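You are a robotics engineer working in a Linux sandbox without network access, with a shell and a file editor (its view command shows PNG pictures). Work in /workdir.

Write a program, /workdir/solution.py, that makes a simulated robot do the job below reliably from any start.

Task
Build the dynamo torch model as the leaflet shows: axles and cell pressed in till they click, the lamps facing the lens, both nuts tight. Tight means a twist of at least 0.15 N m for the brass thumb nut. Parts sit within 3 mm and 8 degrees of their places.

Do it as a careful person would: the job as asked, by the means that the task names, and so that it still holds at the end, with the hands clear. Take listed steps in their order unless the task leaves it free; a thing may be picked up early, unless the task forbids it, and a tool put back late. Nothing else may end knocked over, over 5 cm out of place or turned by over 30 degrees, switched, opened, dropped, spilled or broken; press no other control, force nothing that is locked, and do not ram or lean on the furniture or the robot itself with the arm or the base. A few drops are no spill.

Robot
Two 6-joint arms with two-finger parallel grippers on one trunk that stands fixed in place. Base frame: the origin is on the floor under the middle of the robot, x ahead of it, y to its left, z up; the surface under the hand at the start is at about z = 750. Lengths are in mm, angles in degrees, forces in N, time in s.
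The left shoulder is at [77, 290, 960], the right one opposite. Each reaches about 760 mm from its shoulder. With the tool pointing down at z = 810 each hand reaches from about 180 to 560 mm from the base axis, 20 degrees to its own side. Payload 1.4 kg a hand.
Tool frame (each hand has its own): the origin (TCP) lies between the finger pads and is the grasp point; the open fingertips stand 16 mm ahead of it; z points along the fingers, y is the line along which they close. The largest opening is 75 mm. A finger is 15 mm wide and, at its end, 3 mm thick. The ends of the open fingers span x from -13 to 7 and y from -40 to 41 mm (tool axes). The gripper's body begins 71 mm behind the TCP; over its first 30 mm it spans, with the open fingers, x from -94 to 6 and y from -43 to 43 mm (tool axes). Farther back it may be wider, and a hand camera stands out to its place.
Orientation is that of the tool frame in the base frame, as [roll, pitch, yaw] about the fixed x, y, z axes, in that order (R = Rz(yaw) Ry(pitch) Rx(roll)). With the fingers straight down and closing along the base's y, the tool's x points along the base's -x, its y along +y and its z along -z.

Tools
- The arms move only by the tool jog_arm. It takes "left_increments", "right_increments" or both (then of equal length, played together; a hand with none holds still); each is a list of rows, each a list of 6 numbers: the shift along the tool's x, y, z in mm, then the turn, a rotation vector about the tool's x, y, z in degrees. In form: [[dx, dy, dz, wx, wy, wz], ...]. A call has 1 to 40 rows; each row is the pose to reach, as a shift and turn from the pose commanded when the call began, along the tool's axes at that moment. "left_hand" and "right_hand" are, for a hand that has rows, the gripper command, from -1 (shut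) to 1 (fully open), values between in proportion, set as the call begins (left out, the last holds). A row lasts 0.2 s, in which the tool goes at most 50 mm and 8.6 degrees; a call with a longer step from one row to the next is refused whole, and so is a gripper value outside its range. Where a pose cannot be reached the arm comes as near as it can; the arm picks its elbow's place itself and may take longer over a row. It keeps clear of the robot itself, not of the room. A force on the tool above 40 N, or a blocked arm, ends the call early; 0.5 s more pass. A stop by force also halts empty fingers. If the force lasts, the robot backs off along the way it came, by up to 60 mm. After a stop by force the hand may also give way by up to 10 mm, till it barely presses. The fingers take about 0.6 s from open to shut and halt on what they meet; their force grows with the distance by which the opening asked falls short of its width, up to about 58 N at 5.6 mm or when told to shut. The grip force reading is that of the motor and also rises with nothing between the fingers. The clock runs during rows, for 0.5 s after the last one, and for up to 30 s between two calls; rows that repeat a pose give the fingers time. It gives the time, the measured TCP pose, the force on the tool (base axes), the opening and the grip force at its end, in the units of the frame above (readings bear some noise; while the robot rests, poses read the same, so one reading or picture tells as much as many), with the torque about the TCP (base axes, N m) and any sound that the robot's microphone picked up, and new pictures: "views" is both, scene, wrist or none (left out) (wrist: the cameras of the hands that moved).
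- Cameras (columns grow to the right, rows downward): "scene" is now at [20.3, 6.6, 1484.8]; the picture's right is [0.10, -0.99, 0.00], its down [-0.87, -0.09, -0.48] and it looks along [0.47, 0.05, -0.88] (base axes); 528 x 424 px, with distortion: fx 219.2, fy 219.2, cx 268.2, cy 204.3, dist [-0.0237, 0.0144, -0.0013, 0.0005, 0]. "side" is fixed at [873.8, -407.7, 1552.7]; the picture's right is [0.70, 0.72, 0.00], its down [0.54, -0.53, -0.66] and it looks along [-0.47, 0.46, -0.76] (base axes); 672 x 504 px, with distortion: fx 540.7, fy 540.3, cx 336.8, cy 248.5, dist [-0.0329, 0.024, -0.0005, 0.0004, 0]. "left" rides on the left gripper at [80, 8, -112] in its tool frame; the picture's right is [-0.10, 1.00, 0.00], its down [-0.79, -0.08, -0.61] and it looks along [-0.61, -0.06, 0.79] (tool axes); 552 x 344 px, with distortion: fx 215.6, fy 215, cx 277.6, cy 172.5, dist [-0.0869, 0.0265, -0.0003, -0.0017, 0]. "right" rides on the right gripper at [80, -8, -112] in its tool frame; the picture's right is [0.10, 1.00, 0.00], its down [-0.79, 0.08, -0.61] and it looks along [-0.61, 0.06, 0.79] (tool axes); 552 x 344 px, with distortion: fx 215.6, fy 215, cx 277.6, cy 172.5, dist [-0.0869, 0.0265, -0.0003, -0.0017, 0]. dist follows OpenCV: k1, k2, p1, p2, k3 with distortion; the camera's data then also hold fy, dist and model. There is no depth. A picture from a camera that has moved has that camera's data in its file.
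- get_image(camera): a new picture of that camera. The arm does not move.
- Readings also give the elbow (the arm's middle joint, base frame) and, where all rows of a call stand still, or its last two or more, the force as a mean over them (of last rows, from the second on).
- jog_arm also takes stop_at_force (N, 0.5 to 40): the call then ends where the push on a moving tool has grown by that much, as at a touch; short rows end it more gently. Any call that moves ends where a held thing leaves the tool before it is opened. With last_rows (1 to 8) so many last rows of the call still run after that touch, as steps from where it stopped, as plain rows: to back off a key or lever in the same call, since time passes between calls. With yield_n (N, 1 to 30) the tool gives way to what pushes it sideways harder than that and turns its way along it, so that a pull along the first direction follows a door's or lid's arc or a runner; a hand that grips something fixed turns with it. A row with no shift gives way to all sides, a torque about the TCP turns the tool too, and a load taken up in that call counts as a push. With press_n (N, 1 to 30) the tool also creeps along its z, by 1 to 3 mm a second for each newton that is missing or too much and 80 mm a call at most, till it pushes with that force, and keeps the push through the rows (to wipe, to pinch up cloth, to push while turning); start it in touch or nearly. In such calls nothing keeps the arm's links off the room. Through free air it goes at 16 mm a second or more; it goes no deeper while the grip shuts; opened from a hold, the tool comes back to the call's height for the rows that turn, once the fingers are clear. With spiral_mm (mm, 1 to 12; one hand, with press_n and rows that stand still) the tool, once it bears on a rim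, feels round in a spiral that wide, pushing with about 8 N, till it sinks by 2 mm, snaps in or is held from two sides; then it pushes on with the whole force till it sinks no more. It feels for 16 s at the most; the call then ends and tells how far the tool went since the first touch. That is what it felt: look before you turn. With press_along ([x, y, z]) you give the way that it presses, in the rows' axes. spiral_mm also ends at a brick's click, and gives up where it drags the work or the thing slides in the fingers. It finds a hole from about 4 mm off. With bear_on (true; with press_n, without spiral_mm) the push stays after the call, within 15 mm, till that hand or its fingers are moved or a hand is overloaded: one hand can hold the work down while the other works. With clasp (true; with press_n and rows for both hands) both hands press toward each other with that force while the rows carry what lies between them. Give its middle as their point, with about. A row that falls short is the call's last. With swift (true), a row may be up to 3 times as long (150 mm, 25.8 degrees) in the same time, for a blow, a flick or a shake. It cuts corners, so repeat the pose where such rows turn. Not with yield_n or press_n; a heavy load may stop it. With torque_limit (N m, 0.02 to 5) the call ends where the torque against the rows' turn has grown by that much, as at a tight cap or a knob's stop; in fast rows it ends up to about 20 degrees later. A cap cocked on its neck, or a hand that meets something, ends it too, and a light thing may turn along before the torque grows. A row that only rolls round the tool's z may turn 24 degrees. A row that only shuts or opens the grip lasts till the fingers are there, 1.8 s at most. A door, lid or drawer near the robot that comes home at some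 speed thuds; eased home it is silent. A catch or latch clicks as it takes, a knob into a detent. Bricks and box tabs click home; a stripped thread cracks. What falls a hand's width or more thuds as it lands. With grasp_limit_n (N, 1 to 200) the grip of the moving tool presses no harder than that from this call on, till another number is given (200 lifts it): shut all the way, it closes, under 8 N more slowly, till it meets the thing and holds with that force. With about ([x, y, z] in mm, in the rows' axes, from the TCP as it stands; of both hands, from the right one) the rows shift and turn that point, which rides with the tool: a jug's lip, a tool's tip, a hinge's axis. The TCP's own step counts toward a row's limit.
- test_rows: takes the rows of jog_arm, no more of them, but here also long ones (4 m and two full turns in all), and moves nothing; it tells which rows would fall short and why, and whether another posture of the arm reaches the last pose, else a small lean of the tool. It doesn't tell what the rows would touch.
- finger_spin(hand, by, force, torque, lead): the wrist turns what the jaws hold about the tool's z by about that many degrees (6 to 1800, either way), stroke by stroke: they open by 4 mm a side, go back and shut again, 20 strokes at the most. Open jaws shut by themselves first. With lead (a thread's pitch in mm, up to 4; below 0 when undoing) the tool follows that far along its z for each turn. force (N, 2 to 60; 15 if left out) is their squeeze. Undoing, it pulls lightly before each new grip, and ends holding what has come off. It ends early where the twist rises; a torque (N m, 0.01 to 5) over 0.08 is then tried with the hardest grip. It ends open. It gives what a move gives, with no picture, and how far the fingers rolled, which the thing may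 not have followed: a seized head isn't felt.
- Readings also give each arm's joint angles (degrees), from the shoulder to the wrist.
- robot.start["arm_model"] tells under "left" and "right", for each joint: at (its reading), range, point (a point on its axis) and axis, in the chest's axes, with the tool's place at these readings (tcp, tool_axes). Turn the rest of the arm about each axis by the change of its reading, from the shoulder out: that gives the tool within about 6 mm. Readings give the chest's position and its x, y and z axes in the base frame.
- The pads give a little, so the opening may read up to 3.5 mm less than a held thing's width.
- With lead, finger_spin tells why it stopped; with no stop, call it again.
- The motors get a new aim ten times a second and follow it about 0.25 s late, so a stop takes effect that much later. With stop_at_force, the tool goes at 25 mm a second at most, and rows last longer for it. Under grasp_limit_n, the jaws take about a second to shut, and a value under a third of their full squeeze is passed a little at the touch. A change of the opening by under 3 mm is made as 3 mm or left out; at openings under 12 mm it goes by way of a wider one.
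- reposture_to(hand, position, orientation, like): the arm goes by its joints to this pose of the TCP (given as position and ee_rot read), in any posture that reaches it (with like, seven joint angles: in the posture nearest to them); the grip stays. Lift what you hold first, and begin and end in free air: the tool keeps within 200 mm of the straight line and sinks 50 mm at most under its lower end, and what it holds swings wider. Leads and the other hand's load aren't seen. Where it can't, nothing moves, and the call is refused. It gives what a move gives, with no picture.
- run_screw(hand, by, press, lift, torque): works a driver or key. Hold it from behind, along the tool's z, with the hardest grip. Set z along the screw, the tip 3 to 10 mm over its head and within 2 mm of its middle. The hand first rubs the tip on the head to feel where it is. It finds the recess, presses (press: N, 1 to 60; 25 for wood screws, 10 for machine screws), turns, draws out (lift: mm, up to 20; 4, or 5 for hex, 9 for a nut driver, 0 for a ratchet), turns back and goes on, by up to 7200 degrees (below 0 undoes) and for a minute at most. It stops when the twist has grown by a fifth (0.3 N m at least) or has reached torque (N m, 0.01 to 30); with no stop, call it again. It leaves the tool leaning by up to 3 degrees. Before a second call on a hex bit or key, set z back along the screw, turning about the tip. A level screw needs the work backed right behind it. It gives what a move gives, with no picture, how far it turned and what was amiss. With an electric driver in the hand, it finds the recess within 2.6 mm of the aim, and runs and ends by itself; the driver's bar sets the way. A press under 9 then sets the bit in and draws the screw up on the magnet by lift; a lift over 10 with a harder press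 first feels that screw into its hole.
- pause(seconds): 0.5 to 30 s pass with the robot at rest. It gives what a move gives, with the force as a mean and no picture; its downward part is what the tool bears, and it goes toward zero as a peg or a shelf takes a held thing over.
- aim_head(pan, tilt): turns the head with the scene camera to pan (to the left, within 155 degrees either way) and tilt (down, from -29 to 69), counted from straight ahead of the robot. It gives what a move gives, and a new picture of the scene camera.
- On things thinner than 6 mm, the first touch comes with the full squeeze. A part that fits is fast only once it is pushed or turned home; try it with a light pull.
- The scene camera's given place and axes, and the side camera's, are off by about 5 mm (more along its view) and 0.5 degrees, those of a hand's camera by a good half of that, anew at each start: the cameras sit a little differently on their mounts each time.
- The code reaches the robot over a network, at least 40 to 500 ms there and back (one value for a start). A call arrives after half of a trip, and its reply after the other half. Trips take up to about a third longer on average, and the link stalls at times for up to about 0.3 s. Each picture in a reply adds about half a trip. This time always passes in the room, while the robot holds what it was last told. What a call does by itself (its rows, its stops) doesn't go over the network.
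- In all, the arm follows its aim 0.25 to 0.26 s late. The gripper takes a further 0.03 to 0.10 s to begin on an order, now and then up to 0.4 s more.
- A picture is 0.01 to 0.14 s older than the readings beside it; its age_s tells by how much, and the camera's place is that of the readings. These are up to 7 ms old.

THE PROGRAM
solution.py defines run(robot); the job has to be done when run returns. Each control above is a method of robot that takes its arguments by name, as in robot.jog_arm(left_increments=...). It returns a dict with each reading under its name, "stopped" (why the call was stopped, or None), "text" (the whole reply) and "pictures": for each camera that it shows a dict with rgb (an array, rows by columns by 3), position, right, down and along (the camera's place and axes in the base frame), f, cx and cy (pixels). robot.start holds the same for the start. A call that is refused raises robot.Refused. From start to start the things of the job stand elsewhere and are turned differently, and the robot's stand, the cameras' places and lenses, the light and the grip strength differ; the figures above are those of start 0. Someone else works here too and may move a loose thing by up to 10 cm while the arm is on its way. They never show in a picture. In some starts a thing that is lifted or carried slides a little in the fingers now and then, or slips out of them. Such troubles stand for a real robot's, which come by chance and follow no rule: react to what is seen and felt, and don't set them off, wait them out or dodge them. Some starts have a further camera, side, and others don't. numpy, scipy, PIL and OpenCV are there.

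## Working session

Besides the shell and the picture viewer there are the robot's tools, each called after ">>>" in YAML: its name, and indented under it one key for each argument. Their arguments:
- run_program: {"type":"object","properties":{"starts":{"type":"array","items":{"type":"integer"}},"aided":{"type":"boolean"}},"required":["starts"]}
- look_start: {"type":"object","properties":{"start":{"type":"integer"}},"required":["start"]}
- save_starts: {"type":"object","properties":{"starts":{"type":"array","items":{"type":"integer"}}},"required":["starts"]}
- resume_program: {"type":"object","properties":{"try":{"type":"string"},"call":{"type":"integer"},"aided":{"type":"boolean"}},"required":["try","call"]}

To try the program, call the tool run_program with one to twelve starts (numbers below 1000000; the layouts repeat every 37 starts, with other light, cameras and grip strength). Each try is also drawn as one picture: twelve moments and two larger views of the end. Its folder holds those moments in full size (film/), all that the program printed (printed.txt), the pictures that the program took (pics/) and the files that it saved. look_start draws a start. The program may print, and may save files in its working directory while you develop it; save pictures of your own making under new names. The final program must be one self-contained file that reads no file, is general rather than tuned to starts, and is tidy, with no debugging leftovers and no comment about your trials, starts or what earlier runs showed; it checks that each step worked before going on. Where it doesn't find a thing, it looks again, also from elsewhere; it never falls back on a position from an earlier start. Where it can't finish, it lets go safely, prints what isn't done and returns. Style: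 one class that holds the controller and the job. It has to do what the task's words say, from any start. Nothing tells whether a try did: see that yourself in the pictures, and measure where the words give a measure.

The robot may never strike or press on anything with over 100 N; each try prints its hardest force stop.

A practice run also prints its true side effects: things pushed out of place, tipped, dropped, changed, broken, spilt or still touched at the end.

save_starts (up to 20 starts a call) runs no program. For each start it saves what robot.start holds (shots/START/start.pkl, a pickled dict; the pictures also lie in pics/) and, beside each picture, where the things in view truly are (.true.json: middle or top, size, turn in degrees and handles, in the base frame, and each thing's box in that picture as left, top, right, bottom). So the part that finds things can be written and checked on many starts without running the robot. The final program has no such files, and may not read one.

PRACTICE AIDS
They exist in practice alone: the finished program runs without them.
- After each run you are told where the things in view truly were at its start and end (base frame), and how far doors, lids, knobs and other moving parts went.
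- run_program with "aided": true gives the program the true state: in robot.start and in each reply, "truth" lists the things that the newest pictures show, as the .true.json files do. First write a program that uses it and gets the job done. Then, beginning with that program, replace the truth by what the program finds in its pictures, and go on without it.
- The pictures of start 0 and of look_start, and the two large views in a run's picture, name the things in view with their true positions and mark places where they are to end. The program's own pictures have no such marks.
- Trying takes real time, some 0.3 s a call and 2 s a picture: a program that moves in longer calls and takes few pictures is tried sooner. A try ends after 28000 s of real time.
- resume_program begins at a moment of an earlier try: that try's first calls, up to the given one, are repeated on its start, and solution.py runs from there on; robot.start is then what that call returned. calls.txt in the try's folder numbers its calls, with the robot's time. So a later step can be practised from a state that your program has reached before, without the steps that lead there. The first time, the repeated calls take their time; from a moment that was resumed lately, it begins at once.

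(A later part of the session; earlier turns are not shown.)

```bash
cd /workdir && wc -l src/*.py && cat ed.py build.py && cat solution.py && cat devjob.py
```

```text
   251 src/a_geometry.py
   151 src/b_arm.py
   115 src/c_fit.py
   208 src/d_models.py
    64 src/e_find.py
   101 src/f_space.py
   264 src/g_parts.py
   120 src/g_plan.py
   362 src/h_robot.py
   155 src/i_stock.py
   441 src/j_job.py
    77 src/k_main.py
     3 src/z_note.py
  2312 total
def sub(f,a,b):
    f='/workdir/src/'+f; s=open(f).read(); assert s.count(a)==1,(f,a,s.count(a)); open(f,'w').write(s.replace(a,b))
def between(f,a,b,new):
    f='/workdir/src/'+f; s=open(f).read(); i=s.index(a); j=s.index(b,i) if b else len(s); open(f,'w').write(s[:i]+new+s[j:])
import glob,os
def build():
    text=''.join(open(f).read() for f in sorted(glob.glob('/workdir/src/*.py')))
    if not os.path.exists('/workdir/core.py') or open('/workdir/core.py').read()!=text:
        tmp='/workdir/core.%d.tmp'%os.getpid(); open(tmp,'w').write(text); os.replace(tmp,'/workdir/core.py')
    return text
import os; os.environ['OPENBLAS_NUM_THREADS']='1'
exec(open('/workdir/devjob.py').read())
CAP=140
def run(robot):
    tolerant(B(Counting(robot)),tries=8)
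exec(open('/workdir/devrun.py').read())
exec(open('/workdir/dev.py').read().split('from mont import mont')[1].split('def save')[0])
import builtins,resource
CAP=115
NAMES={'lever':'toothed lever','coil':'copper coil','white pinion':'short white pinion','flywheel':'model flywheel','sleeve':'spacer sleeve','switch':'red switch block','reflector':'model reflector','lens':'model lens','cover':'clear cover','axle':'steel axle'}
def print(*a,**k):
    if 'file' in k: builtins.print(*a,**k)
    elif not str(a[0]).startswith('Setback'): builtins.print(*a)
class Counting:
    def __init__(s,robot,n=0): s.r=robot; s.n=n; s.start=robot.start; s.Refused=robot.Refused; s.truth={}; s.until=time.time()+60*CAP
    def __getattr__(s,k):
        def call(**a):
            if time.time()>s.until: raise KeyboardInterrupt('wall cap')
            try: out=getattr(s.r,k)(**a)
            except s.Refused as e: LOG('   #%d REFUSED'%s.n,k,str(e)[:200]); raise
            s.n+=1
            with open('calls.pkl','ab') as f: pickle.dump((s.n,k,a,{x:y for x,y in out.items() if x not in('pictures','arm_model')}),f)
            for t in out.get('truth',[]): s.truth[t['name']]=(s.n,t)
            if out.get('stopped') or 'heard' in out['text'] or 'reach' in out['text']:
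                LOG('   #%d %s t%.0f'%(s.n,k,out['t']),{x:y for x,y in a.items() if 'incr' not in x and x!='press_along'},'|',' / '.join(l for l in out['text'].split('\n') if not l.startswith(('left_','right_','chest','head','t:')) and 'joints allow' not in l)[:260])
            return out
        return call
class B(TorchBuilder):
    last_landing=None
    def shot(s,name,view,items,p,r=70):
        rr=max(8,int(r*215/length(view.pose[:3,3]-p)))
        try: im=draw(view,items,120/rr,around_pt(view,p,rr))
        except Exception: return
        cv2.putText(im,'%d %s'%(s.robot.n,name),(2,12),0,.45,(0,0,255)); os.makedirs('dbg',exist_ok=True); cv2.imwrite('dbg/%04d_%s.jpg'%(s.robot.n,name.replace(' ','_')),im)
    def save(s,**x): os.makedirs('st',exist_ok=True); dump(s,'st/s%04d.pkl'%s.robot.n,**x)
    def take_stock(s,views):
        s.save(views=[slim(Record(**{**vars(v),'solids':[]})) for v in views]); os.rename('st/s%04d.pkl'%s.robot.n,'st/v%04d.pkl'%s.robot.n)
        super().take_stock(views); LOG('#%d STOCK missing'%s.robot.n,[p.kind.name for p in s.missing()])
    def fit_part(s,step):
        s.save(); LOG(time.strftime('%H:%M'),'#%d t%.0f cpu%.0f STEP %d %s try %d'%(s.robot.n,s.reply['t'],time.process_time(),[x is step for x in s.steps].index(True),step.kind.name,s.setbacks))
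        super().fit_part(step)
    def insert(s,way,step): s.save(); super().insert(way,step)
    def plan(s,step): s.t0=time.process_time(); return super().plan(step)
    def true_of(s,kind,p):
        T=[t for t in s.reply.get('truth',[]) if NAMES.get(kind.name,kind.name) in t['name']]
        return [(t['centre'],t.get('tilt',0)) for t in T if length(np.array(t['centre'])-p)<60]
    def note(s,what,**f):
        f=Record(**f); n='#%d'%s.robot.n
        if what=='found': (not f.fits or f.fits[0].merit<SURE) and LOG('found',f.kind.name,[round(float(x.merit),2) for x in f.fits],f.fits and desc(f.kind,f.fits[0]))
        elif what=='holder': f.fit.merit<.7 and LOG('holder',f.kind.name,'%.2f'%f.fit.merit)
        elif what=='inspected':
            LOG('  ',n,'inspected',f.kind.name,desc(f.kind,f.fit))
            for k,v in enumerate(f.views[:3]): s.shot('insp%d '%k+f.kind.name,v,[(f.kind.shape,f.fit.pose,f.around)],carry(f.fit.pose,f.kind.middle),f.kind.radius+12)
        elif what=='plan':
            w=f.way; g=grips_of(w.part.kind); G=g.poses[w.index]
            LOG(n,'PLAN',w.part.kind.name,w.hand,'SEAT' if w.seats else 'RELAY%d (direct %.1f)'%(len(f.rests),f.direct),'merit %.1f w%.0f'%(w.merit,g.widths[w.index]),'pitch %.0f -> %.0f'%(angle_between((w.start@G)[:3,2],-Z),angle_between((w.end@G)[:3,2],-Z)),'tcp',G[:3,3].round(),'from',w.start[:3,3].round(),'to',w.end[:3,3].round(),'cpu %.1f'%(time.process_time()-s.t0))
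        elif what=='engaged': LOG('    ENGAGED',f.count)
        elif what=='lean':
            top=carry(f.fit.pose,54*Z); T=[t for t in s.reply.get('truth',[]) if 'axle' in t['name'] and length(np.array(t['centre'][:2])-top[:2])<25]
            LOG('  ',n,'lean %.2f'%f.fit.share,(top-carry(s.case@f.axle.step.seat,54*Z))[:2],'tilt %.1f'%angle_between(f.fit.pose[:3,2],Z),[t.get('tilt',0) for t in T])
            for k,v in enumerate(f.views): s.shot('lean%d'%k,v,[(AXLE.shape,f.fit.pose,f.around)],top-15*Z,25)
        elif what=='slid' or what=='clicked': LOG('   ',what,f.offset.round(1),s.reply[f.hand+'_wrist_force'],'load %.1f'%s.load(f.hand))
        elif what=='straight': LOG('    straight',f.miss.round(1))
        elif what=='landed': s.last_landing=(s.reply[f.hand+'_wrist_force'][2],round(float(s.load(f.hand)),1),s.robot.n)
        elif what=='peck': LOG('    peck aim',f.aim[[0,1,5]].round(1),'at',f.offset[[0,1,2,5]].round(1),s.last_landing)
        elif what=='sight' or what=='verify':
            m=carry(f.fit.pose,f.part.kind.middle)
            LOG('  ',n,what,'m%.2f'%f.fit.merit,gap(f.fit.pose,f.part.pose).round(1),s.true_of(f.part.kind,m)); s.shot(what+' '+f.part.kind.name,f.view,[(f.part.kind.shape,f.fit.pose,f.around)],m,f.part.kind.radius+15)
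        elif what=='closed': LOG('  ',n,'closed',s.opening(f.way.hand),s.reply[f.way.hand+'_grasp_force'])
        elif what=='grip': LOG('  ',n,'grip %.2f n%.0f'%(f.fit.share,f.fit.count),gap(inverse(f.pinch)@f.fit.pose,np.eye(4)).round(1),'slid %.2f'%f.slid.share,gap(inverse(f.pinch)@f.slid.pose,np.eye(4)).round(1) if f.slid.share>f.fit.share+.08 else ''); s.shot('grip',f.view,[(f.shape,f.fit.pose,s.solids())],f.fit.pose[:3,3],55)
        elif what=='case':
            if f.fit.share<.6 or length(f.change)>2:
                LOG('  ',n,'case %.2f'%f.fit.share,f.change.round(1)); s.shot('case',f.view,[(f.shape,f.fit.pose,[])],carry(f.fit.pose,FLOOR*Z),170)
        elif what=='pressed': LOG('  ',n,'pressed',f.miss.round(1),s.last_landing)
        elif what=='twists': LOG('  ',n,'twists',np.round(f.twists[2:],2))
        elif what=='setback': LOG(n,'SETBACK',f.trouble)
        elif what=='settle': f.count>=6 and LOG('    settle',f.count,f.miss.round(1))
def guarded(b,action):
    try: action()
    except (Exception,KeyboardInterrupt): LOG(traceback.format_exc()); builtins.print(traceback.format_exc()[-200:])
    LOG('END #%d t%.0f cpu%.0f rss%.0f'%(b.robot.n,b.reply['t'],time.process_time(),resource.getrusage(0).ru_maxrss/1000))
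def whole(robot):
    b=B(Counting(robot)); guarded(b,b.build)
def resume(robot,path):
    return load(B,'/workdir/runs/'+path,Counting(robot,int(path[-8:-4])))
def go_on(b,last=99):
    def rest():
        for k,step in enumerate(b.steps):
            if k<=last and not step.done and not b.persist(b.fit_part,step): break
        b.save(); b.persist(b.clear_hands); builtins.print('undone',[k for k,s in enumerate(b.steps) if not s.done])
    guarded(b,rest)

NEEDS={3:[1],4:[0],5:[2],6:[3],7:[4],8:[6],16:[14,15],17:[16],18:[16]}
def tolerant(b,tries=6,skip=()):
    def attempt(action,*a):
        for b.setbacks in range(tries):
            try:
                if b.setbacks: b.draw_back()
                action(*a); return True
            except (Setback,b.robot.Refused) as e: LOG('#%d SETBACK'%b.robot.n,e)
            except Exception: LOG('#%d SETBACK BUG'%b.robot.n,traceback.format_exc()); return False
    def job():
        if b.case is not None or attempt(b.prepare):
            for k,step in enumerate(b.steps):
                if k in skip or step.done or not all(b.steps[j].done for j in NEEDS.get(k,())): continue
                if not attempt(b.fit_part,step):
                    LOG('#%d GAVE UP'%b.robot.n,k,step.kind.name); b.save(); attempt(b.draw_back); attempt(b.clear_hands)
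        attempt(b.clear_hands); b.save()
    guarded(b,job); builtins.print('undone',[k for k,s in enumerate(b.steps) if not s.done])
START=int(os.getcwd().split('start')[-1]) if '_start' in os.getcwd() else None
def warm(robot,run='044',cls=None):
    """the state after the stock of an earlier run of this start, at time 0"""
    f=sorted(glob.glob('/workdir/runs/%s_start%d/st/s*.pkl'%(run,START)))[0]
    b=load(cls or B,f,Counting(robot)); b.setbacks=0
    for hand,arm in b.arms.items(): arm.lead=arm.idle=np.zeros(6)
    for hand,arm in b.arms.items(): b.follow(hand,np.linspace(b.angles(hand),backward(arm.chain,b.park_pose(hand)),40))
    return b

def calls(run):
    out=[]
    with open('/workdir/runs/%s/calls.pkl'%run,'rb') as f:
        try:
            while True: out.append(pickle.load(f))
        except EOFError: return out
```

```bash
cd /workdir && cat src/j_job.py src/k_main.py
```

```text
    # ------------------------------------------------------------ planning moves

    def rate(self, kind, pose, lift, seating=False):
        """For each hand and each grip on a part in a pose: its merit, and the variant of the pose that it takes."""
        variants, daring = variants_of(kind, pose), min(self.setbacks, 4)
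        merits = np.array([rate_grips(arm, self.maps, kind, variants, lift, seating, 0.6 * daring)
                           for arm in self.arms.values()])
        for size in ((2, len(variants), 1), (2, 1, merits.shape[2])):
            merits += self.dice.normal(size=size) * daring / 8
        return Record(pose=pose, merits=merits.max(1), variants=variants, choices=merits.argmax(1))

    def held(self, part):
        """The rating of a part that is in a hand: only that grip will do."""
        start = self.rate(part.kind, part.pose, 50)
        start.merits[:] = -np.inf
        start.merits[HANDS.index(part.hand), part.way.index] = 2
        return start

    def resting_place(self, kind):
        """A random pose in which a part could be set down on a free patch of the board, if there is room for it."""
        axes = turn(Z * self.dice.uniform(0, 360)) @ self.dice.choice(kind.rests)
        offsets = (kind.points - kind.middle) @ axes.T
        spots = make_grid((7, 0), (150, 360), 10).reshape(-1, 3) - offsets[:, 2].min() * Z
        spots = carry(self.board, spots[(np.abs(spots[:, :2] - (7, 0)) + 0.6 * kind.radius < (160, 368)).all(1)])
        handy = np.min([np.abs(length((spots - arm.chain.points[0])[:, :2]) - 330) for arm in self.arms.values()], 0) < 130
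        free = (height_at(self.maps, spots[:, None] + offsets, 8 if kind.radius > 40 else 16) < BOARD_TOP + 1).all(1)
        return frame(self.dice.choice(spots[handy & free]) - axes @ kind.middle, axes) if (handy & free).any() else None

    def stations(self, part, start, seat, direct):
        """The resting places on the least risky way from a start to the seat; none where the direct move is best."""
        kind, poses, rests, best = part.kind, part.stations, [], []
        for batch in range(12):
            if risk(direct) < 2.7 or np.isinf(start.merits).all():
                break
            poses = poses + [self.resting_place(kind) for _ in range(20)]
            rests, poses = rests + [self.rate(kind, pose, 40) for pose in poses if pose is not None], []
            total, best = safest_way(kind, start, rests, seat, direct)
            if total < 4.5 + 1.5 * batch:
                break
        return best

    def plan(self, step):
        """The next move that brings a part to a step's seat, or to where it can be taken in a better way."""
        kind, options = step.kind, []
        parts = [part for part in self.parts if part.kind is kind and part.step is None]
        for part in [part for part in parts if part.hand] or parts:
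            self.map_room(part)
            start = self.held(part) if part.hand else self.rate(kind, part.pose, 50)
            seat = self.rate(kind, self.case @ step.seat, step.travel + 15, seating=True)
            if np.isinf(start.merits).all() and self.setbacks > 1 and kind.round and kind.radius < 20:
                start = self.rate(kind, frame(carry(part.pose, kind.middle) - kind.middle), 50)
                part.level = part.certain = False
            doubt = 3 * (not part.level or np.abs(part.pose[2, :3]).max() < 0.95) + 3 * part.failures + 9 * (not part.certain)
            options.append((link(kind, start, seat).merit - doubt, part, start, seat))
        for direct, part, start, seat in sorted(options, key=lambda option: -option[0]):
            self.map_room(part)
            rests = self.stations(part, start, seat, direct)
            way = link(kind, start, (rests + [seat])[0])
            way.part, way.seats, part.stations = part, not rests, [rest.pose for rest in rests[1:]]
            self.note("plan", way=way, direct=direct, rests=rests)
            if way.merit > -np.inf:
                return way
        for part in parts:
            part.checked = bool(part.hand)
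        raise Setback(f"no way to move the {kind.name}")

    # ------------------------------------------------------------ taking and leaving parts

    def sight(self, part, view):
        """How far a part has to be moved to fit one picture."""
        kind, around = part.kind, self.around(part)
        offsets = make_grid((0, 0), (6, 6), 1).reshape(-1, 3)
        scores = scan([view], kind.shape, part.pose, offsets, around, 1.5) - 0.015 * length(offsets)
        pose = shifted(part.pose, offsets[scores.argmax()])
        fit = refine([view], kind, pose, around, (3, 3, 0.01, 0.01, 0.01, 0.3 if kind.radius < 50 else 2), (3, 2, 2, 2))
        self.note("sight", part=part, fit=fit, view=view, around=around)
        inspected, part.inspected = part.inspected, False
        close = length(gap(fit.pose, part.pose)[:2]) < 3.5
        if (fit.merit < 0.15 and self.setbacks % 3 != 2) if inspected else (fit.merit < 0.4 or not close):
            raise Setback(f"the {kind.name} is no longer where it was")
        return fit.pose @ inverse(part.pose) if close and fit.merit > 0.3 else np.eye(4)

    def pick(self, way):
        """Takes a part and lifts it; by the robot's stand, which overhangs the table, the hand moves at a slant."""
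        hand, part, grips = way.hand, way.part, grips_of(way.part.kind)
        part.width, part.checked, grip = grips.widths[way.index], False, grips.poses[way.index]
        self.map_room()
        self.make_way(hand)
        self.set_jaws(hand, part.width + JAW_ROOM)
        tips, points = carry(way.start @ grip, hand_points(part.width)[0]), carry(part.pose, part.kind.points)
        height = points[:, 2].max() - tips[:, 2].min() + 18
        up = Z + 0.7 * X * (height_at(self.maps, np.vstack([tips, points]), 6).max() > STAND.high[2] - 8)
        self.travel(hand, shifted(way.start @ grip, height * up))
        part.pose = self.sight(part, self.look(hand)) @ way.start
        tool = part.pose @ grip
        self.glide(hand, shifted(tool, (height - 12) * up))
        self.settle(hand, shifted(tool, (height - 12) * up), 1.2, 5)
        self.glide(hand, tool, stop_at_force=25)
        self.settle(hand, tool)
        slip = gap(inverse(self.tool(hand)) @ part.pose, inverse(grip)) * (1, 0, 1, 0, 1, 0)
        self.set_jaws(hand, 0)
        self.note("closed", way=way)
        if not -4 < self.opening(hand) - part.width < 2:
            self.set_jaws(hand, part.width + JAW_ROOM)
            self.rise(hand, 25, up)
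            raise Setback(f"the {part.kind.name} was not caught")
        self.arms[hand].part, part.hand, part.way, part.grip = part, hand, way, nudge(inverse(grip), slip)
        part.checked, part.failures = True, 0
        self.map_room()
        self.rise(hand, 25, up)

    def check_grip(self, hand, view):
        """Measures how the part sits in the fingers, in which it may have slid."""
        part, tool = self.arms[hand].part, self.tool(hand)
        pinch, axes = tool @ frame((0, 0, 10)), np.kron(np.eye(2), tool[:3, :3])
        shape, view.solids = rebased(part.kind.shape, inverse(pinch) @ tool @ part.grip), []

        def fit_within(play, spans, drop=0):
            spread = axes @ np.diag(np.square(play)) @ axes.T
            spread[5, 5] += 2 * (part.kind is LAMP_BOARD or part.kind is LENS)
            return fit_shape([view], shape, shifted(pinch, -drop * Z), spread, self.solids(), spans, pinch)

        fit = fit_within((1.5, 0.5, 0.3, 0.3, 0.5 if part.level else 4, 0.5), (5, 3, 2, 2))
        slid = max((fit_within((3, 0.5, 3, 0.3, 5, 0.5), (8, 5, 3, 2, 2), drop) for drop in (0, 6)), key=lambda f: f.share)
        self.note("grip", fit=fit, slid=slid, view=view, shape=shape, pinch=pinch)
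        if slid.share > fit.share + 0.2:
            fit = slid
        part.grip = inverse(tool) @ fit.pose @ inverse(pinch) @ tool @ part.grip
        view.solids = placed(part.kind.shape, tool @ part.grip)

    def release(self, hand, pose):
        """Lets go of the held part, which rests in a pose, and draws the hand up."""
        arm, part = self.arms[hand], self.arms[hand].part
        self.ease(hand)
        part.pose, part.hand, part.failures, arm.part = pose, None, 0, None
        self.set_jaws(hand, part.width + RELEASE_ROOM)
        self.map_room()
        self.rise(hand, 45)

    def set_down(self, way):
        """Stands the held part on the board."""
        hand, part = way.hand, way.part
        self.travel(hand, shifted(way.end @ inverse(part.grip), 20 * Z))
        self.check_grip(hand, self.look(hand))
        if self.sink(hand, way.end, 12)[2] > 10:
            raise Setback(f"the {part.kind.name} could not be set down")
        part.checked = False
        self.release(hand, way.end)

    # ------------------------------------------------------------ feeling a part into its seat

    def offset(self, hand, seat):
        """How far the held part is from a seat."""
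        return gap(self.tool(hand) @ self.arms[hand].part.grip, seat)

    def levers(self, hand):
        """The torque on each joint for a newton that pushes the held part up."""
        arm = self.arms[hand]
        tool, points, axes = forward(arm.chain, self.angles(hand))
        return np.cross(axes, (tool @ arm.part.grip)[:3, 3] - points)[:, 2] / 1000

    def load(self, hand):
        """The force with which the strained arm presses the held part down."""
        arm, levers = self.arms[hand], self.levers(hand)
        return levers @ (arm.idle - arm.lead) / (levers @ (levers / STIFFNESS))

    def steer(self, hand, step, push=0.0):
        """Nudges the held part, and presses it down harder by a force."""
        tool, grip = self.tool(hand), self.arms[hand].part.grip
        change = self.change_for(hand, gap(nudge(tool @ grip, step) @ inverse(grip), tool))
        self.turn_motors(hand, change - push * self.levers(hand) / STIFFNESS, rows=2)

    def sink(self, hand, goal, depth=3, force=3.0):
        """Lowers the held part to a depth under a pose, or till it lands with a force; returns how far off it is."""
        after, stuck = self.offset(hand, goal), False
        while after[2] > -depth and not (stuck and self.load(hand) > force + (after[2] > 2.5)):
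            before, free = after, self.load(hand) < 1.5
            way = np.clip(before[2] - 7, 2, 6 if free else 2.5)
            if stuck and (before[2] < 2.5 or not free):
                self.steer(hand, 0 * UP_WAY, 0.6 * force)
            else:
                self.steer(hand, -way * UP_WAY - 0.7 * free * before * SIDE_WAYS)
            after = self.offset(hand, goal)
            stuck = before[2] - after[2] < 0.7
            if before[2] - after[2] > 0.6 * way and after[2] > 1:
                self.arms[hand].idle = self.arms[hand].lead
        self.note("landed", hand=hand)
        return after

    def slide(self, hand, seat, rocks):
        """Pushes the held part down its guide till it stops; returns how far off its seat it is.

        The hand gives way to a firm guide, and keeps one that rocks upright.
        """
        arm, after, stuck = self.arms[hand], self.offset(hand, seat), False
        while after[2] > -7 and not (stuck and self.load(hand) > 3 + 2 * (after[2] > 2)):
            before, angles, load = after, self.angles(hand), self.load(hand)
            unloaded = angles + arm.lead - arm.idle + load * self.levers(hand) / STIFFNESS
            lag = gap(*forward(arm.chain, np.array([unloaded, angles]))[0])
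            aside = 0.7 * (load < 2) * before[:2] if rocks else 0.4 * lag[:2]
            way = np.clip(before[2] / 2, 2.5, (4 if rocks else 6) if load < 2 else 2.5) * (not stuck)
            self.steer(hand, -way * UP_WAY - np.r_[aside, 0, 0.4 * before[3:]], 2 * stuck)
            after = self.offset(hand, seat)
            stuck = before[2] - after[2] < 0.7
        self.note("slid", offset=after, hand=hand)
        return after

    def wiggle(self, hand, twist):
        """Lifts the held part off an edge and lets it down again slowly, swinging it from side to side."""
        self.ease(hand, 6)
        tool, grip = self.tool(hand), self.arms[hand].part.grip
        swings = [swing * np.r_[way, 0, 0, 0, twist] for way in arc(4.5, 0, 400, 9) for swing in (1, 1, -1, -1)]
        steps = np.array(swings + [np.zeros(6)]) - np.outer(np.linspace(0, 8, 37), UP_WAY)
        self.send(hand, self.motors_for(hand, [nudge(tool @ grip, step) @ inverse(grip) for step in steps]))

    def correct_grip(self, hand, height):
        """The held part has landed higher than it should: the camera took it for nearer than it is."""
        arm, tool = self.arms[hand], self.tool(hand)
        sight = unit((tool @ arm.part.grip)[:3, 3] - (tool @ arm.mount)[:3, 3])
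        shift = -height * (sight * sight[2] + 0.1 * Z) / (sight[2] ** 2 + 0.1)
        arm.part.grip = inverse(tool) @ shifted(tool @ arm.part.grip, shift)

    def misses(self, hand, step):
        """A cloud of the errors that the held part's place may have; they are greatest along the camera's sight."""
        arm, tool = self.arms[hand], self.tool(hand)
        sight = unit((tool @ arm.part.grip)[:3, 3] - (tool @ arm.mount)[:3, 3]) * (1, 1, 0)
        guesses = GUESSES * (1, 1, 0, 0, 0, step.span > 0) * (0.9 + arm.part.failures / 3)
        guesses[:, :3] += np.outer(guesses[:, :3] @ sight, sight)
        return guesses

    def feel_in(self, hand, seat, lean, step, chance, tries):
        """Feels the held part into its seat: where it lands on the rim, it is lifted and tried at the likeliest place.

        chance tells how likely each error of its place still is. Returns whether the part is home.
        """
        rim, scale = shifted(seat, lean + step.travel * Z), np.array([1, 1, 0, 0, 0, np.radians(step.span)])
        guesses, landings = self.misses(hand, step), 0
        catches = np.exp(-length(guesses[:, None] - guesses) ** 4)
        for count in range(tries):
            aim = guesses[np.argmax(catches @ chance)] / np.maximum(scale, 1e-6)
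            miss = self.sink(hand, nudge(rim, aim), force=2.2 if step.rocks else 3.5) + aim
            self.note("peck", offset=miss, aim=aim)
            if miss[2] < (0.6 * count - 1 if step.click else -2.5):
                self.note("engaged", offset=miss, count=count)
                if self.push_home(hand, seat, step):
                    return True
            if miss[2] < 9 and (miss[2] > 0 if step.click else self.offset(hand, rim)[2] > -6):
                landings += 1
                self.correct_grip(hand, miss[2] / landings)
            chance *= 1 - (0.6 if step.rocks else 0.8) * np.exp(-length(guesses - miss * scale) ** 4)
            self.ease(hand, max(11 - self.offset(hand, rim)[2], 5))
            if miss[2] > 9:
                break
        return False

    def click_in(self, hand, seat):
        """Pushes the held part down, ever harder, till it clicks."""
        seat = shifted(seat, self.offset(hand, seat)[:3] * (1, 1, 0))
        for _ in range(12):
            offset = self.offset(hand, seat)
            if self.clicked or offset[2] < -7 or max(self.load(hand), self.reply[hand + "_wrist_force"][2]) > 29:
                break
            self.steer(hand, -0.3 * offset * SIDE_WAYS, 3.5)
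        self.note("clicked", offset=self.offset(hand, seat), hand=hand)
        return self.clicked

    def push_home(self, hand, seat, step):
        """Brings an engaged part to the end of its travel, past ledges and stop pins; tells whether it may be let go.

        A wheel that binds far down on its axle slides on by its own weight once the fingers open.
        """
        if step.click:
            return self.click_in(hand, seat)
        height, spins = self.slide(hand, seat, step.rocks)[2], step.rocks and step.kind.round
        for count in range(2 if spins else 5):
            if 3 < height < step.travel - 5:
                if step.rocks:
                    self.straighten(hand, seat)
                if not spins and (count or not step.rocks):
                    self.wiggle(hand, 4 * step.rocks)
                height = self.slide(hand, seat, step.rocks)[2]
        return -6.5 < height <= (step.travel - 9 if spins else 3)

    def straighten(self, hand, seat):
        """Brings an axle that rocks in its socket upright, by itself or by the held part on it."""
        self.ease(hand)
        for _ in range(4):
            offset = self.offset(hand, seat) * SIDE_WAYS
            if length(offset) > 1.2:
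                self.steer(hand, -0.8 * offset)

    def look_with_case(self, views, view):
        """Adds a picture to earlier ones, which move along as it corrects the case's pose."""
        before = self.case
        self.check_case(view)
        for earlier in views:
            move_view(earlier, self.case @ inverse(before))
        views.append(view)

    def check_lean(self, hand, axle):
        """Measures how an axle leans, as it can rock in its socket; returns the shift of its top."""
        views = []
        for _ in range(2):
            view = self.look_at(hand, carry(axle.pose, 54 * Z), 185, views, around=self.around(axle))
            if view is not None:
                self.look_with_case(views, view)
        upright, around = self.case @ axle.step.seat, self.around(axle)
        offsets = make_grid((0, 0), (10, 10), 1).reshape(-1, 3)
        scores = scan(views, AXLE_END, upright, offsets, around, 1.3)
        moves = length(offsets - carry(axle.pose, 54 * Z) + carry(upright, 54 * Z))
        guesses = [nudge(upright, np.r_[0, 0, 0, np.degrees(np.cross(Z, offsets[np.argmax(scores - doubt * moves)]) / 54)])
                   for doubt in (0.005, 0.04)]
        fit = max((fit_shape(views, AXLE.shape, guess, (0.3, 0.3, 0.01, 2, 2, 0.01), around, (2, 2, 2))
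                   for guess in guesses + [axle.pose]),
                  key=lambda f: f.share - 0.02 * length(carry(f.pose, 54 * Z) - carry(axle.pose, 54 * Z)))
        self.note("lean", fit=fit, views=views, around=around, axle=axle)
        axle.pose = fit.pose
        return (carry(axle.pose, 54 * Z) - carry(upright, 54 * Z)) * (1, 1, 0)

    def insert(self, way, step):
        """Brings the held part over its seat, feels it in and lets go of it."""
        hand, part, place, chance = way.hand, way.part, inverse(self.case) @ way.end, np.ones(len(GUESSES))
        axles = [other.part for other in self.steps[:3] if step.rocks and length(gap(other.seat, step.seat)[:2]) < 1]
        for tries in (2, 2, 2, 2) if step.rocks else (4, 4):
            lean = sum(self.check_lean(hand, axle) for axle in axles) + 0 * Z
            self.travel(hand, shifted(self.case @ place @ inverse(part.grip), (step.travel + 12) * Z))
            view = self.look(hand)
            self.check_grip(hand, view)
            self.check_case(view)
            seat, self.clicked = self.case @ place, False
            if self.feel_in(hand, seat, lean, step, chance, tries):
                break
        else:
            part.failures += 1
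            raise Setback(f"the {part.kind.name} did not go in")
        self.note("pressed", miss=self.offset(hand, seat))
        if step.rocks or step.kind is AXLE:
            self.straighten(hand, shifted(seat, 0.7 * (not step.rocks) * self.offset(hand, seat)[:3]))
            self.note("straight", miss=self.offset(hand, seat))
        for axle in axles:
            axle.pose = self.case @ axle.step.seat
        part.step, step.part = step, part
        self.release(hand, self.case @ step.seat)

    def check_seated(self, step):
        """Looks whether a part that was let go sits in its place; one that is not seen there is loose again."""
        part, kind, views = step.part, step.kind, []
        hand, spread = part.way.hand, (0.5, 0.5, 6, 1, 1, 2) if kind is not AXLE else (0.5, 0.5, 4, 3, 3, 2)
        for count in (0, 3):
            for view in self.close_ups(hand, kind, part.pose, self.around(part), count) or [self.look(hand)]:
                self.look_with_case(views, view)
            fit = refine(views, kind, part.pose, self.around(part), spread)
            self.note("verify", part=part, fit=fit, view=views[-1], around=self.around(part))
            if fit.merit > 0.55 and abs(gap(fit.pose, part.pose)[2]) < 2.5:
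                return
        seat, part.step, step.part = part.pose, None, None
        if fit.merit > 0.55 and gap(fit.pose, seat)[2] > 3:
            part.pose = fit.pose
            raise Setback(f"the {kind.name} is not down in its seat")
        self.lose(part)
        self.locate(views)
        if (fit.merit < 0.3 and len(views) > 2 if part.pose is None
                else length((carry(part.pose, kind.middle) - carry(seat, kind.middle))[:2]) > 5):
            raise Setback(f"the {kind.name} has left its seat")
        part.pose, part.step, part.checked, step.part = seat, step, True, part
        self.map_room()

    # ------------------------------------------------------------ tightening the nuts

    def plan_strokes(self, axis):
        """The hand and its poses, from the start of a stroke to its end, for turning a nut as far as can be at a time."""
        plans = []
        for hand, arm in self.arms.items():
            for pitch in (0, 8, -8, 16, -16, 24, -24, 32):
                grip = frame(11 * Z, turn(Y * pitch) @ DOWN) @ frame((0, 0, 3 - FINGERTIP))
                poses = axis @ frames(np.zeros(3), spin(Z, np.arange(0, -720, -5.0))) @ grip
                free = np.minimum(*(joint_room(arm.chain, arm.errors, shifted(poses[:72], z * Z)) for z in (0, 30))) > 4
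                free &= clearance(self.maps, arm.chain, poses[:72], hand_points(40), TIGHT) > 0
                first, count = longest_run(free)
                plans.append((min(count, 26) + count / 20 - abs(pitch) / 2 - 99 * (count < 8), hand, poses[first:first + count]))
        merit, hand, poses = max(plans, key=lambda plan: plan[0])
        if merit < -50:
            raise Setback("the nut is out of reach")
        return hand, poses

    def swing(self, hand, poses, **options):
        arm = self.arms[hand]
        self.follow(hand, motor_angles(arm.chain, arm.errors, poses), **options)

    def twist(self, hand, axis):
        """The torque with which the hand turns clockwise about an upright axis."""
        lever = (self.tool(hand)[:3, 3] - axis[:3, 3]) / 1000
        return self.reply[hand + "_ft_torque"][2] + np.cross(lever, self.reply[hand + "_wrist_force"])[2]

    def wind_up(self, hand, axis):
        """Turns a nut that has come down on the cover on in small steps; returns the greatest twist that it held."""
        twists = [0.0, 0.0]
        while len(twists) < 22 and min(twists[-2:]) < AIMED_TWIST:
            tool = self.tool(hand)
            self.turn_motors(hand, self.change_for(hand, gap(nudge(tool, -2 * ROUND_WAY, axis[:3, 3]), tool)), rows=3)
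            twists.append(self.twist(hand, axis))
        self.note("twists", twists=twists)
        self.ease(hand)
        return np.minimum(twists[1:], twists[:-1]).max()

    def tighten(self, step):
        """Screws a nut down, stroke by stroke, till it holds the twist."""
        part, place = step.part, shifted(step.seat, -THREAD * Z)
        self.map_room(part)
        hand, poses = self.plan_strokes(self.case @ place)
        poses = inverse(self.case) @ poses
        self.map_room()
        self.make_way(hand)
        self.set_jaws(hand, 38)
        self.travel(hand, shifted(self.case @ poses[0], 30 * Z))
        self.check_case(self.look(hand))
        axis, poses, turned, down, twist = self.case @ place, self.case @ poses, 0, False, 0.0
        self.glide(hand, poses[0], stop_at_force=25)
        while twist < TIGHT_TWIST and turned < 4500:
            self.settle(hand, poses[0], 1.2, 1.5, 4)
            self.set_jaws(hand, 0)
            if not 20 < self.opening(hand) < 27:
                self.set_jaws(hand, 38)
                raise Setback("the nut was not caught")
            if down:
                twist, down, turned = self.wind_up(hand, axis), False, turned + 300
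            else:
                self.swing(hand, shifted(poses, -2 * Z), torque_limit=0.25)
                down, turned = bool(self.reply["stopped"]), turned + 5 * len(poses)
            self.set_jaws(hand, 38)
            if twist < TIGHT_TWIST:
                self.swing(hand, poses[length(turn_of(inverse(self.tool(hand)) @ poses)).argmin()::-1])
        part.pose = axis
        self.rise(hand, 45)
        view = self.look(hand)
        self.check_case(view)
        fit = refine([view], NUT, part.pose, self.around(part), (0.2, 0.2, 4, 0.1, 0.1, 1))
        self.note("verify", part=part, fit=fit, view=view, around=self.around(part))
        if twist < TIGHT_TWIST or fit.merit > 0.55 and gap(fit.pose, part.pose)[2] > 2.5:
            raise Setback("the nut is not tight")

    # ------------------------------------------------------------ the job

    def prepare(self):
        self.take_stock(self.get_bearings())

    def fit_part(self, step):
        """Does one step of the leaflet, from whatever state an earlier try has left."""
        if self.case_lost:
            self.find_case_again()
        for _ in range(4):
            if step.part is None:
                if not any(arm.part for arm in self.arms.values()):
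                    self.update_stock(step.kind)
                way = self.plan(step)
                if way.part.hand is None:
                    self.pick(way)
                if way.seats:
                    self.insert(way, step)
                else:
                    self.set_down(way)
        if step.part is None:
            raise Setback(f"the {step.kind.name} did not get to its seat")
        self.check_seated(step)
        if step.kind is NUT:
            self.tighten(step)
        step.done = True

    def draw_back(self):
        """Takes the hands clear of whatever they touch."""
        for hand, arm in self.arms.items():
            if self.tool(hand)[2, 3] < 900:
                self.ease(hand)
                if arm.part is None:
                    self.set_jaws(hand, max(self.opening(hand) + 4, 16))
                self.rise(hand, 30)
        if self.case is not None:
            self.map_room()

    def persist(self, action, *arguments):
        """Tries an action again and again, in ever more varied ways; tells whether it worked."""
        for self.setbacks in range(14):
            try:
                if self.setbacks:
                    self.draw_back()
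                action(*arguments)
                return True
            except (Setback, self.robot.Refused) as trouble:
                print(f"Setback: {trouble}")
                self.note("setback", trouble=trouble)
        return False

    def clear_hands(self):
        """Sets down what is still held and parks both arms."""
        for hand, arm in self.arms.items():
            if arm.part is not None:
                self.set_down(self.way_out(arm.part))
        for hand in HANDS if self.case is not None else ():
            self.travel(hand, self.park_pose(hand))

    def way_out(self, part):
        """The best move that sets a held part down anywhere."""
        poses, start = [self.resting_place(part.kind) for _ in range(40)], self.held(part)
        ways = [link(part.kind, start, self.rate(part.kind, pose, 40)) for pose in poses if pose is not None]
        way = max(ways, key=lambda way: way.merit, default=None)
        if way is None or way.merit == -np.inf:
            raise Setback(f"no room to set the {part.kind.name} down")
        way.part = part
        return way

    def build(self):
        if self.persist(self.prepare):
            for step in self.steps:
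                if not self.persist(self.fit_part, step):
                    break
        self.persist(self.clear_hands)
        undone = [step.kind.name for step in self.steps if not step.done]
        print("Not done: " + ", ".join(undone) if undone else "The torch is built.")
```

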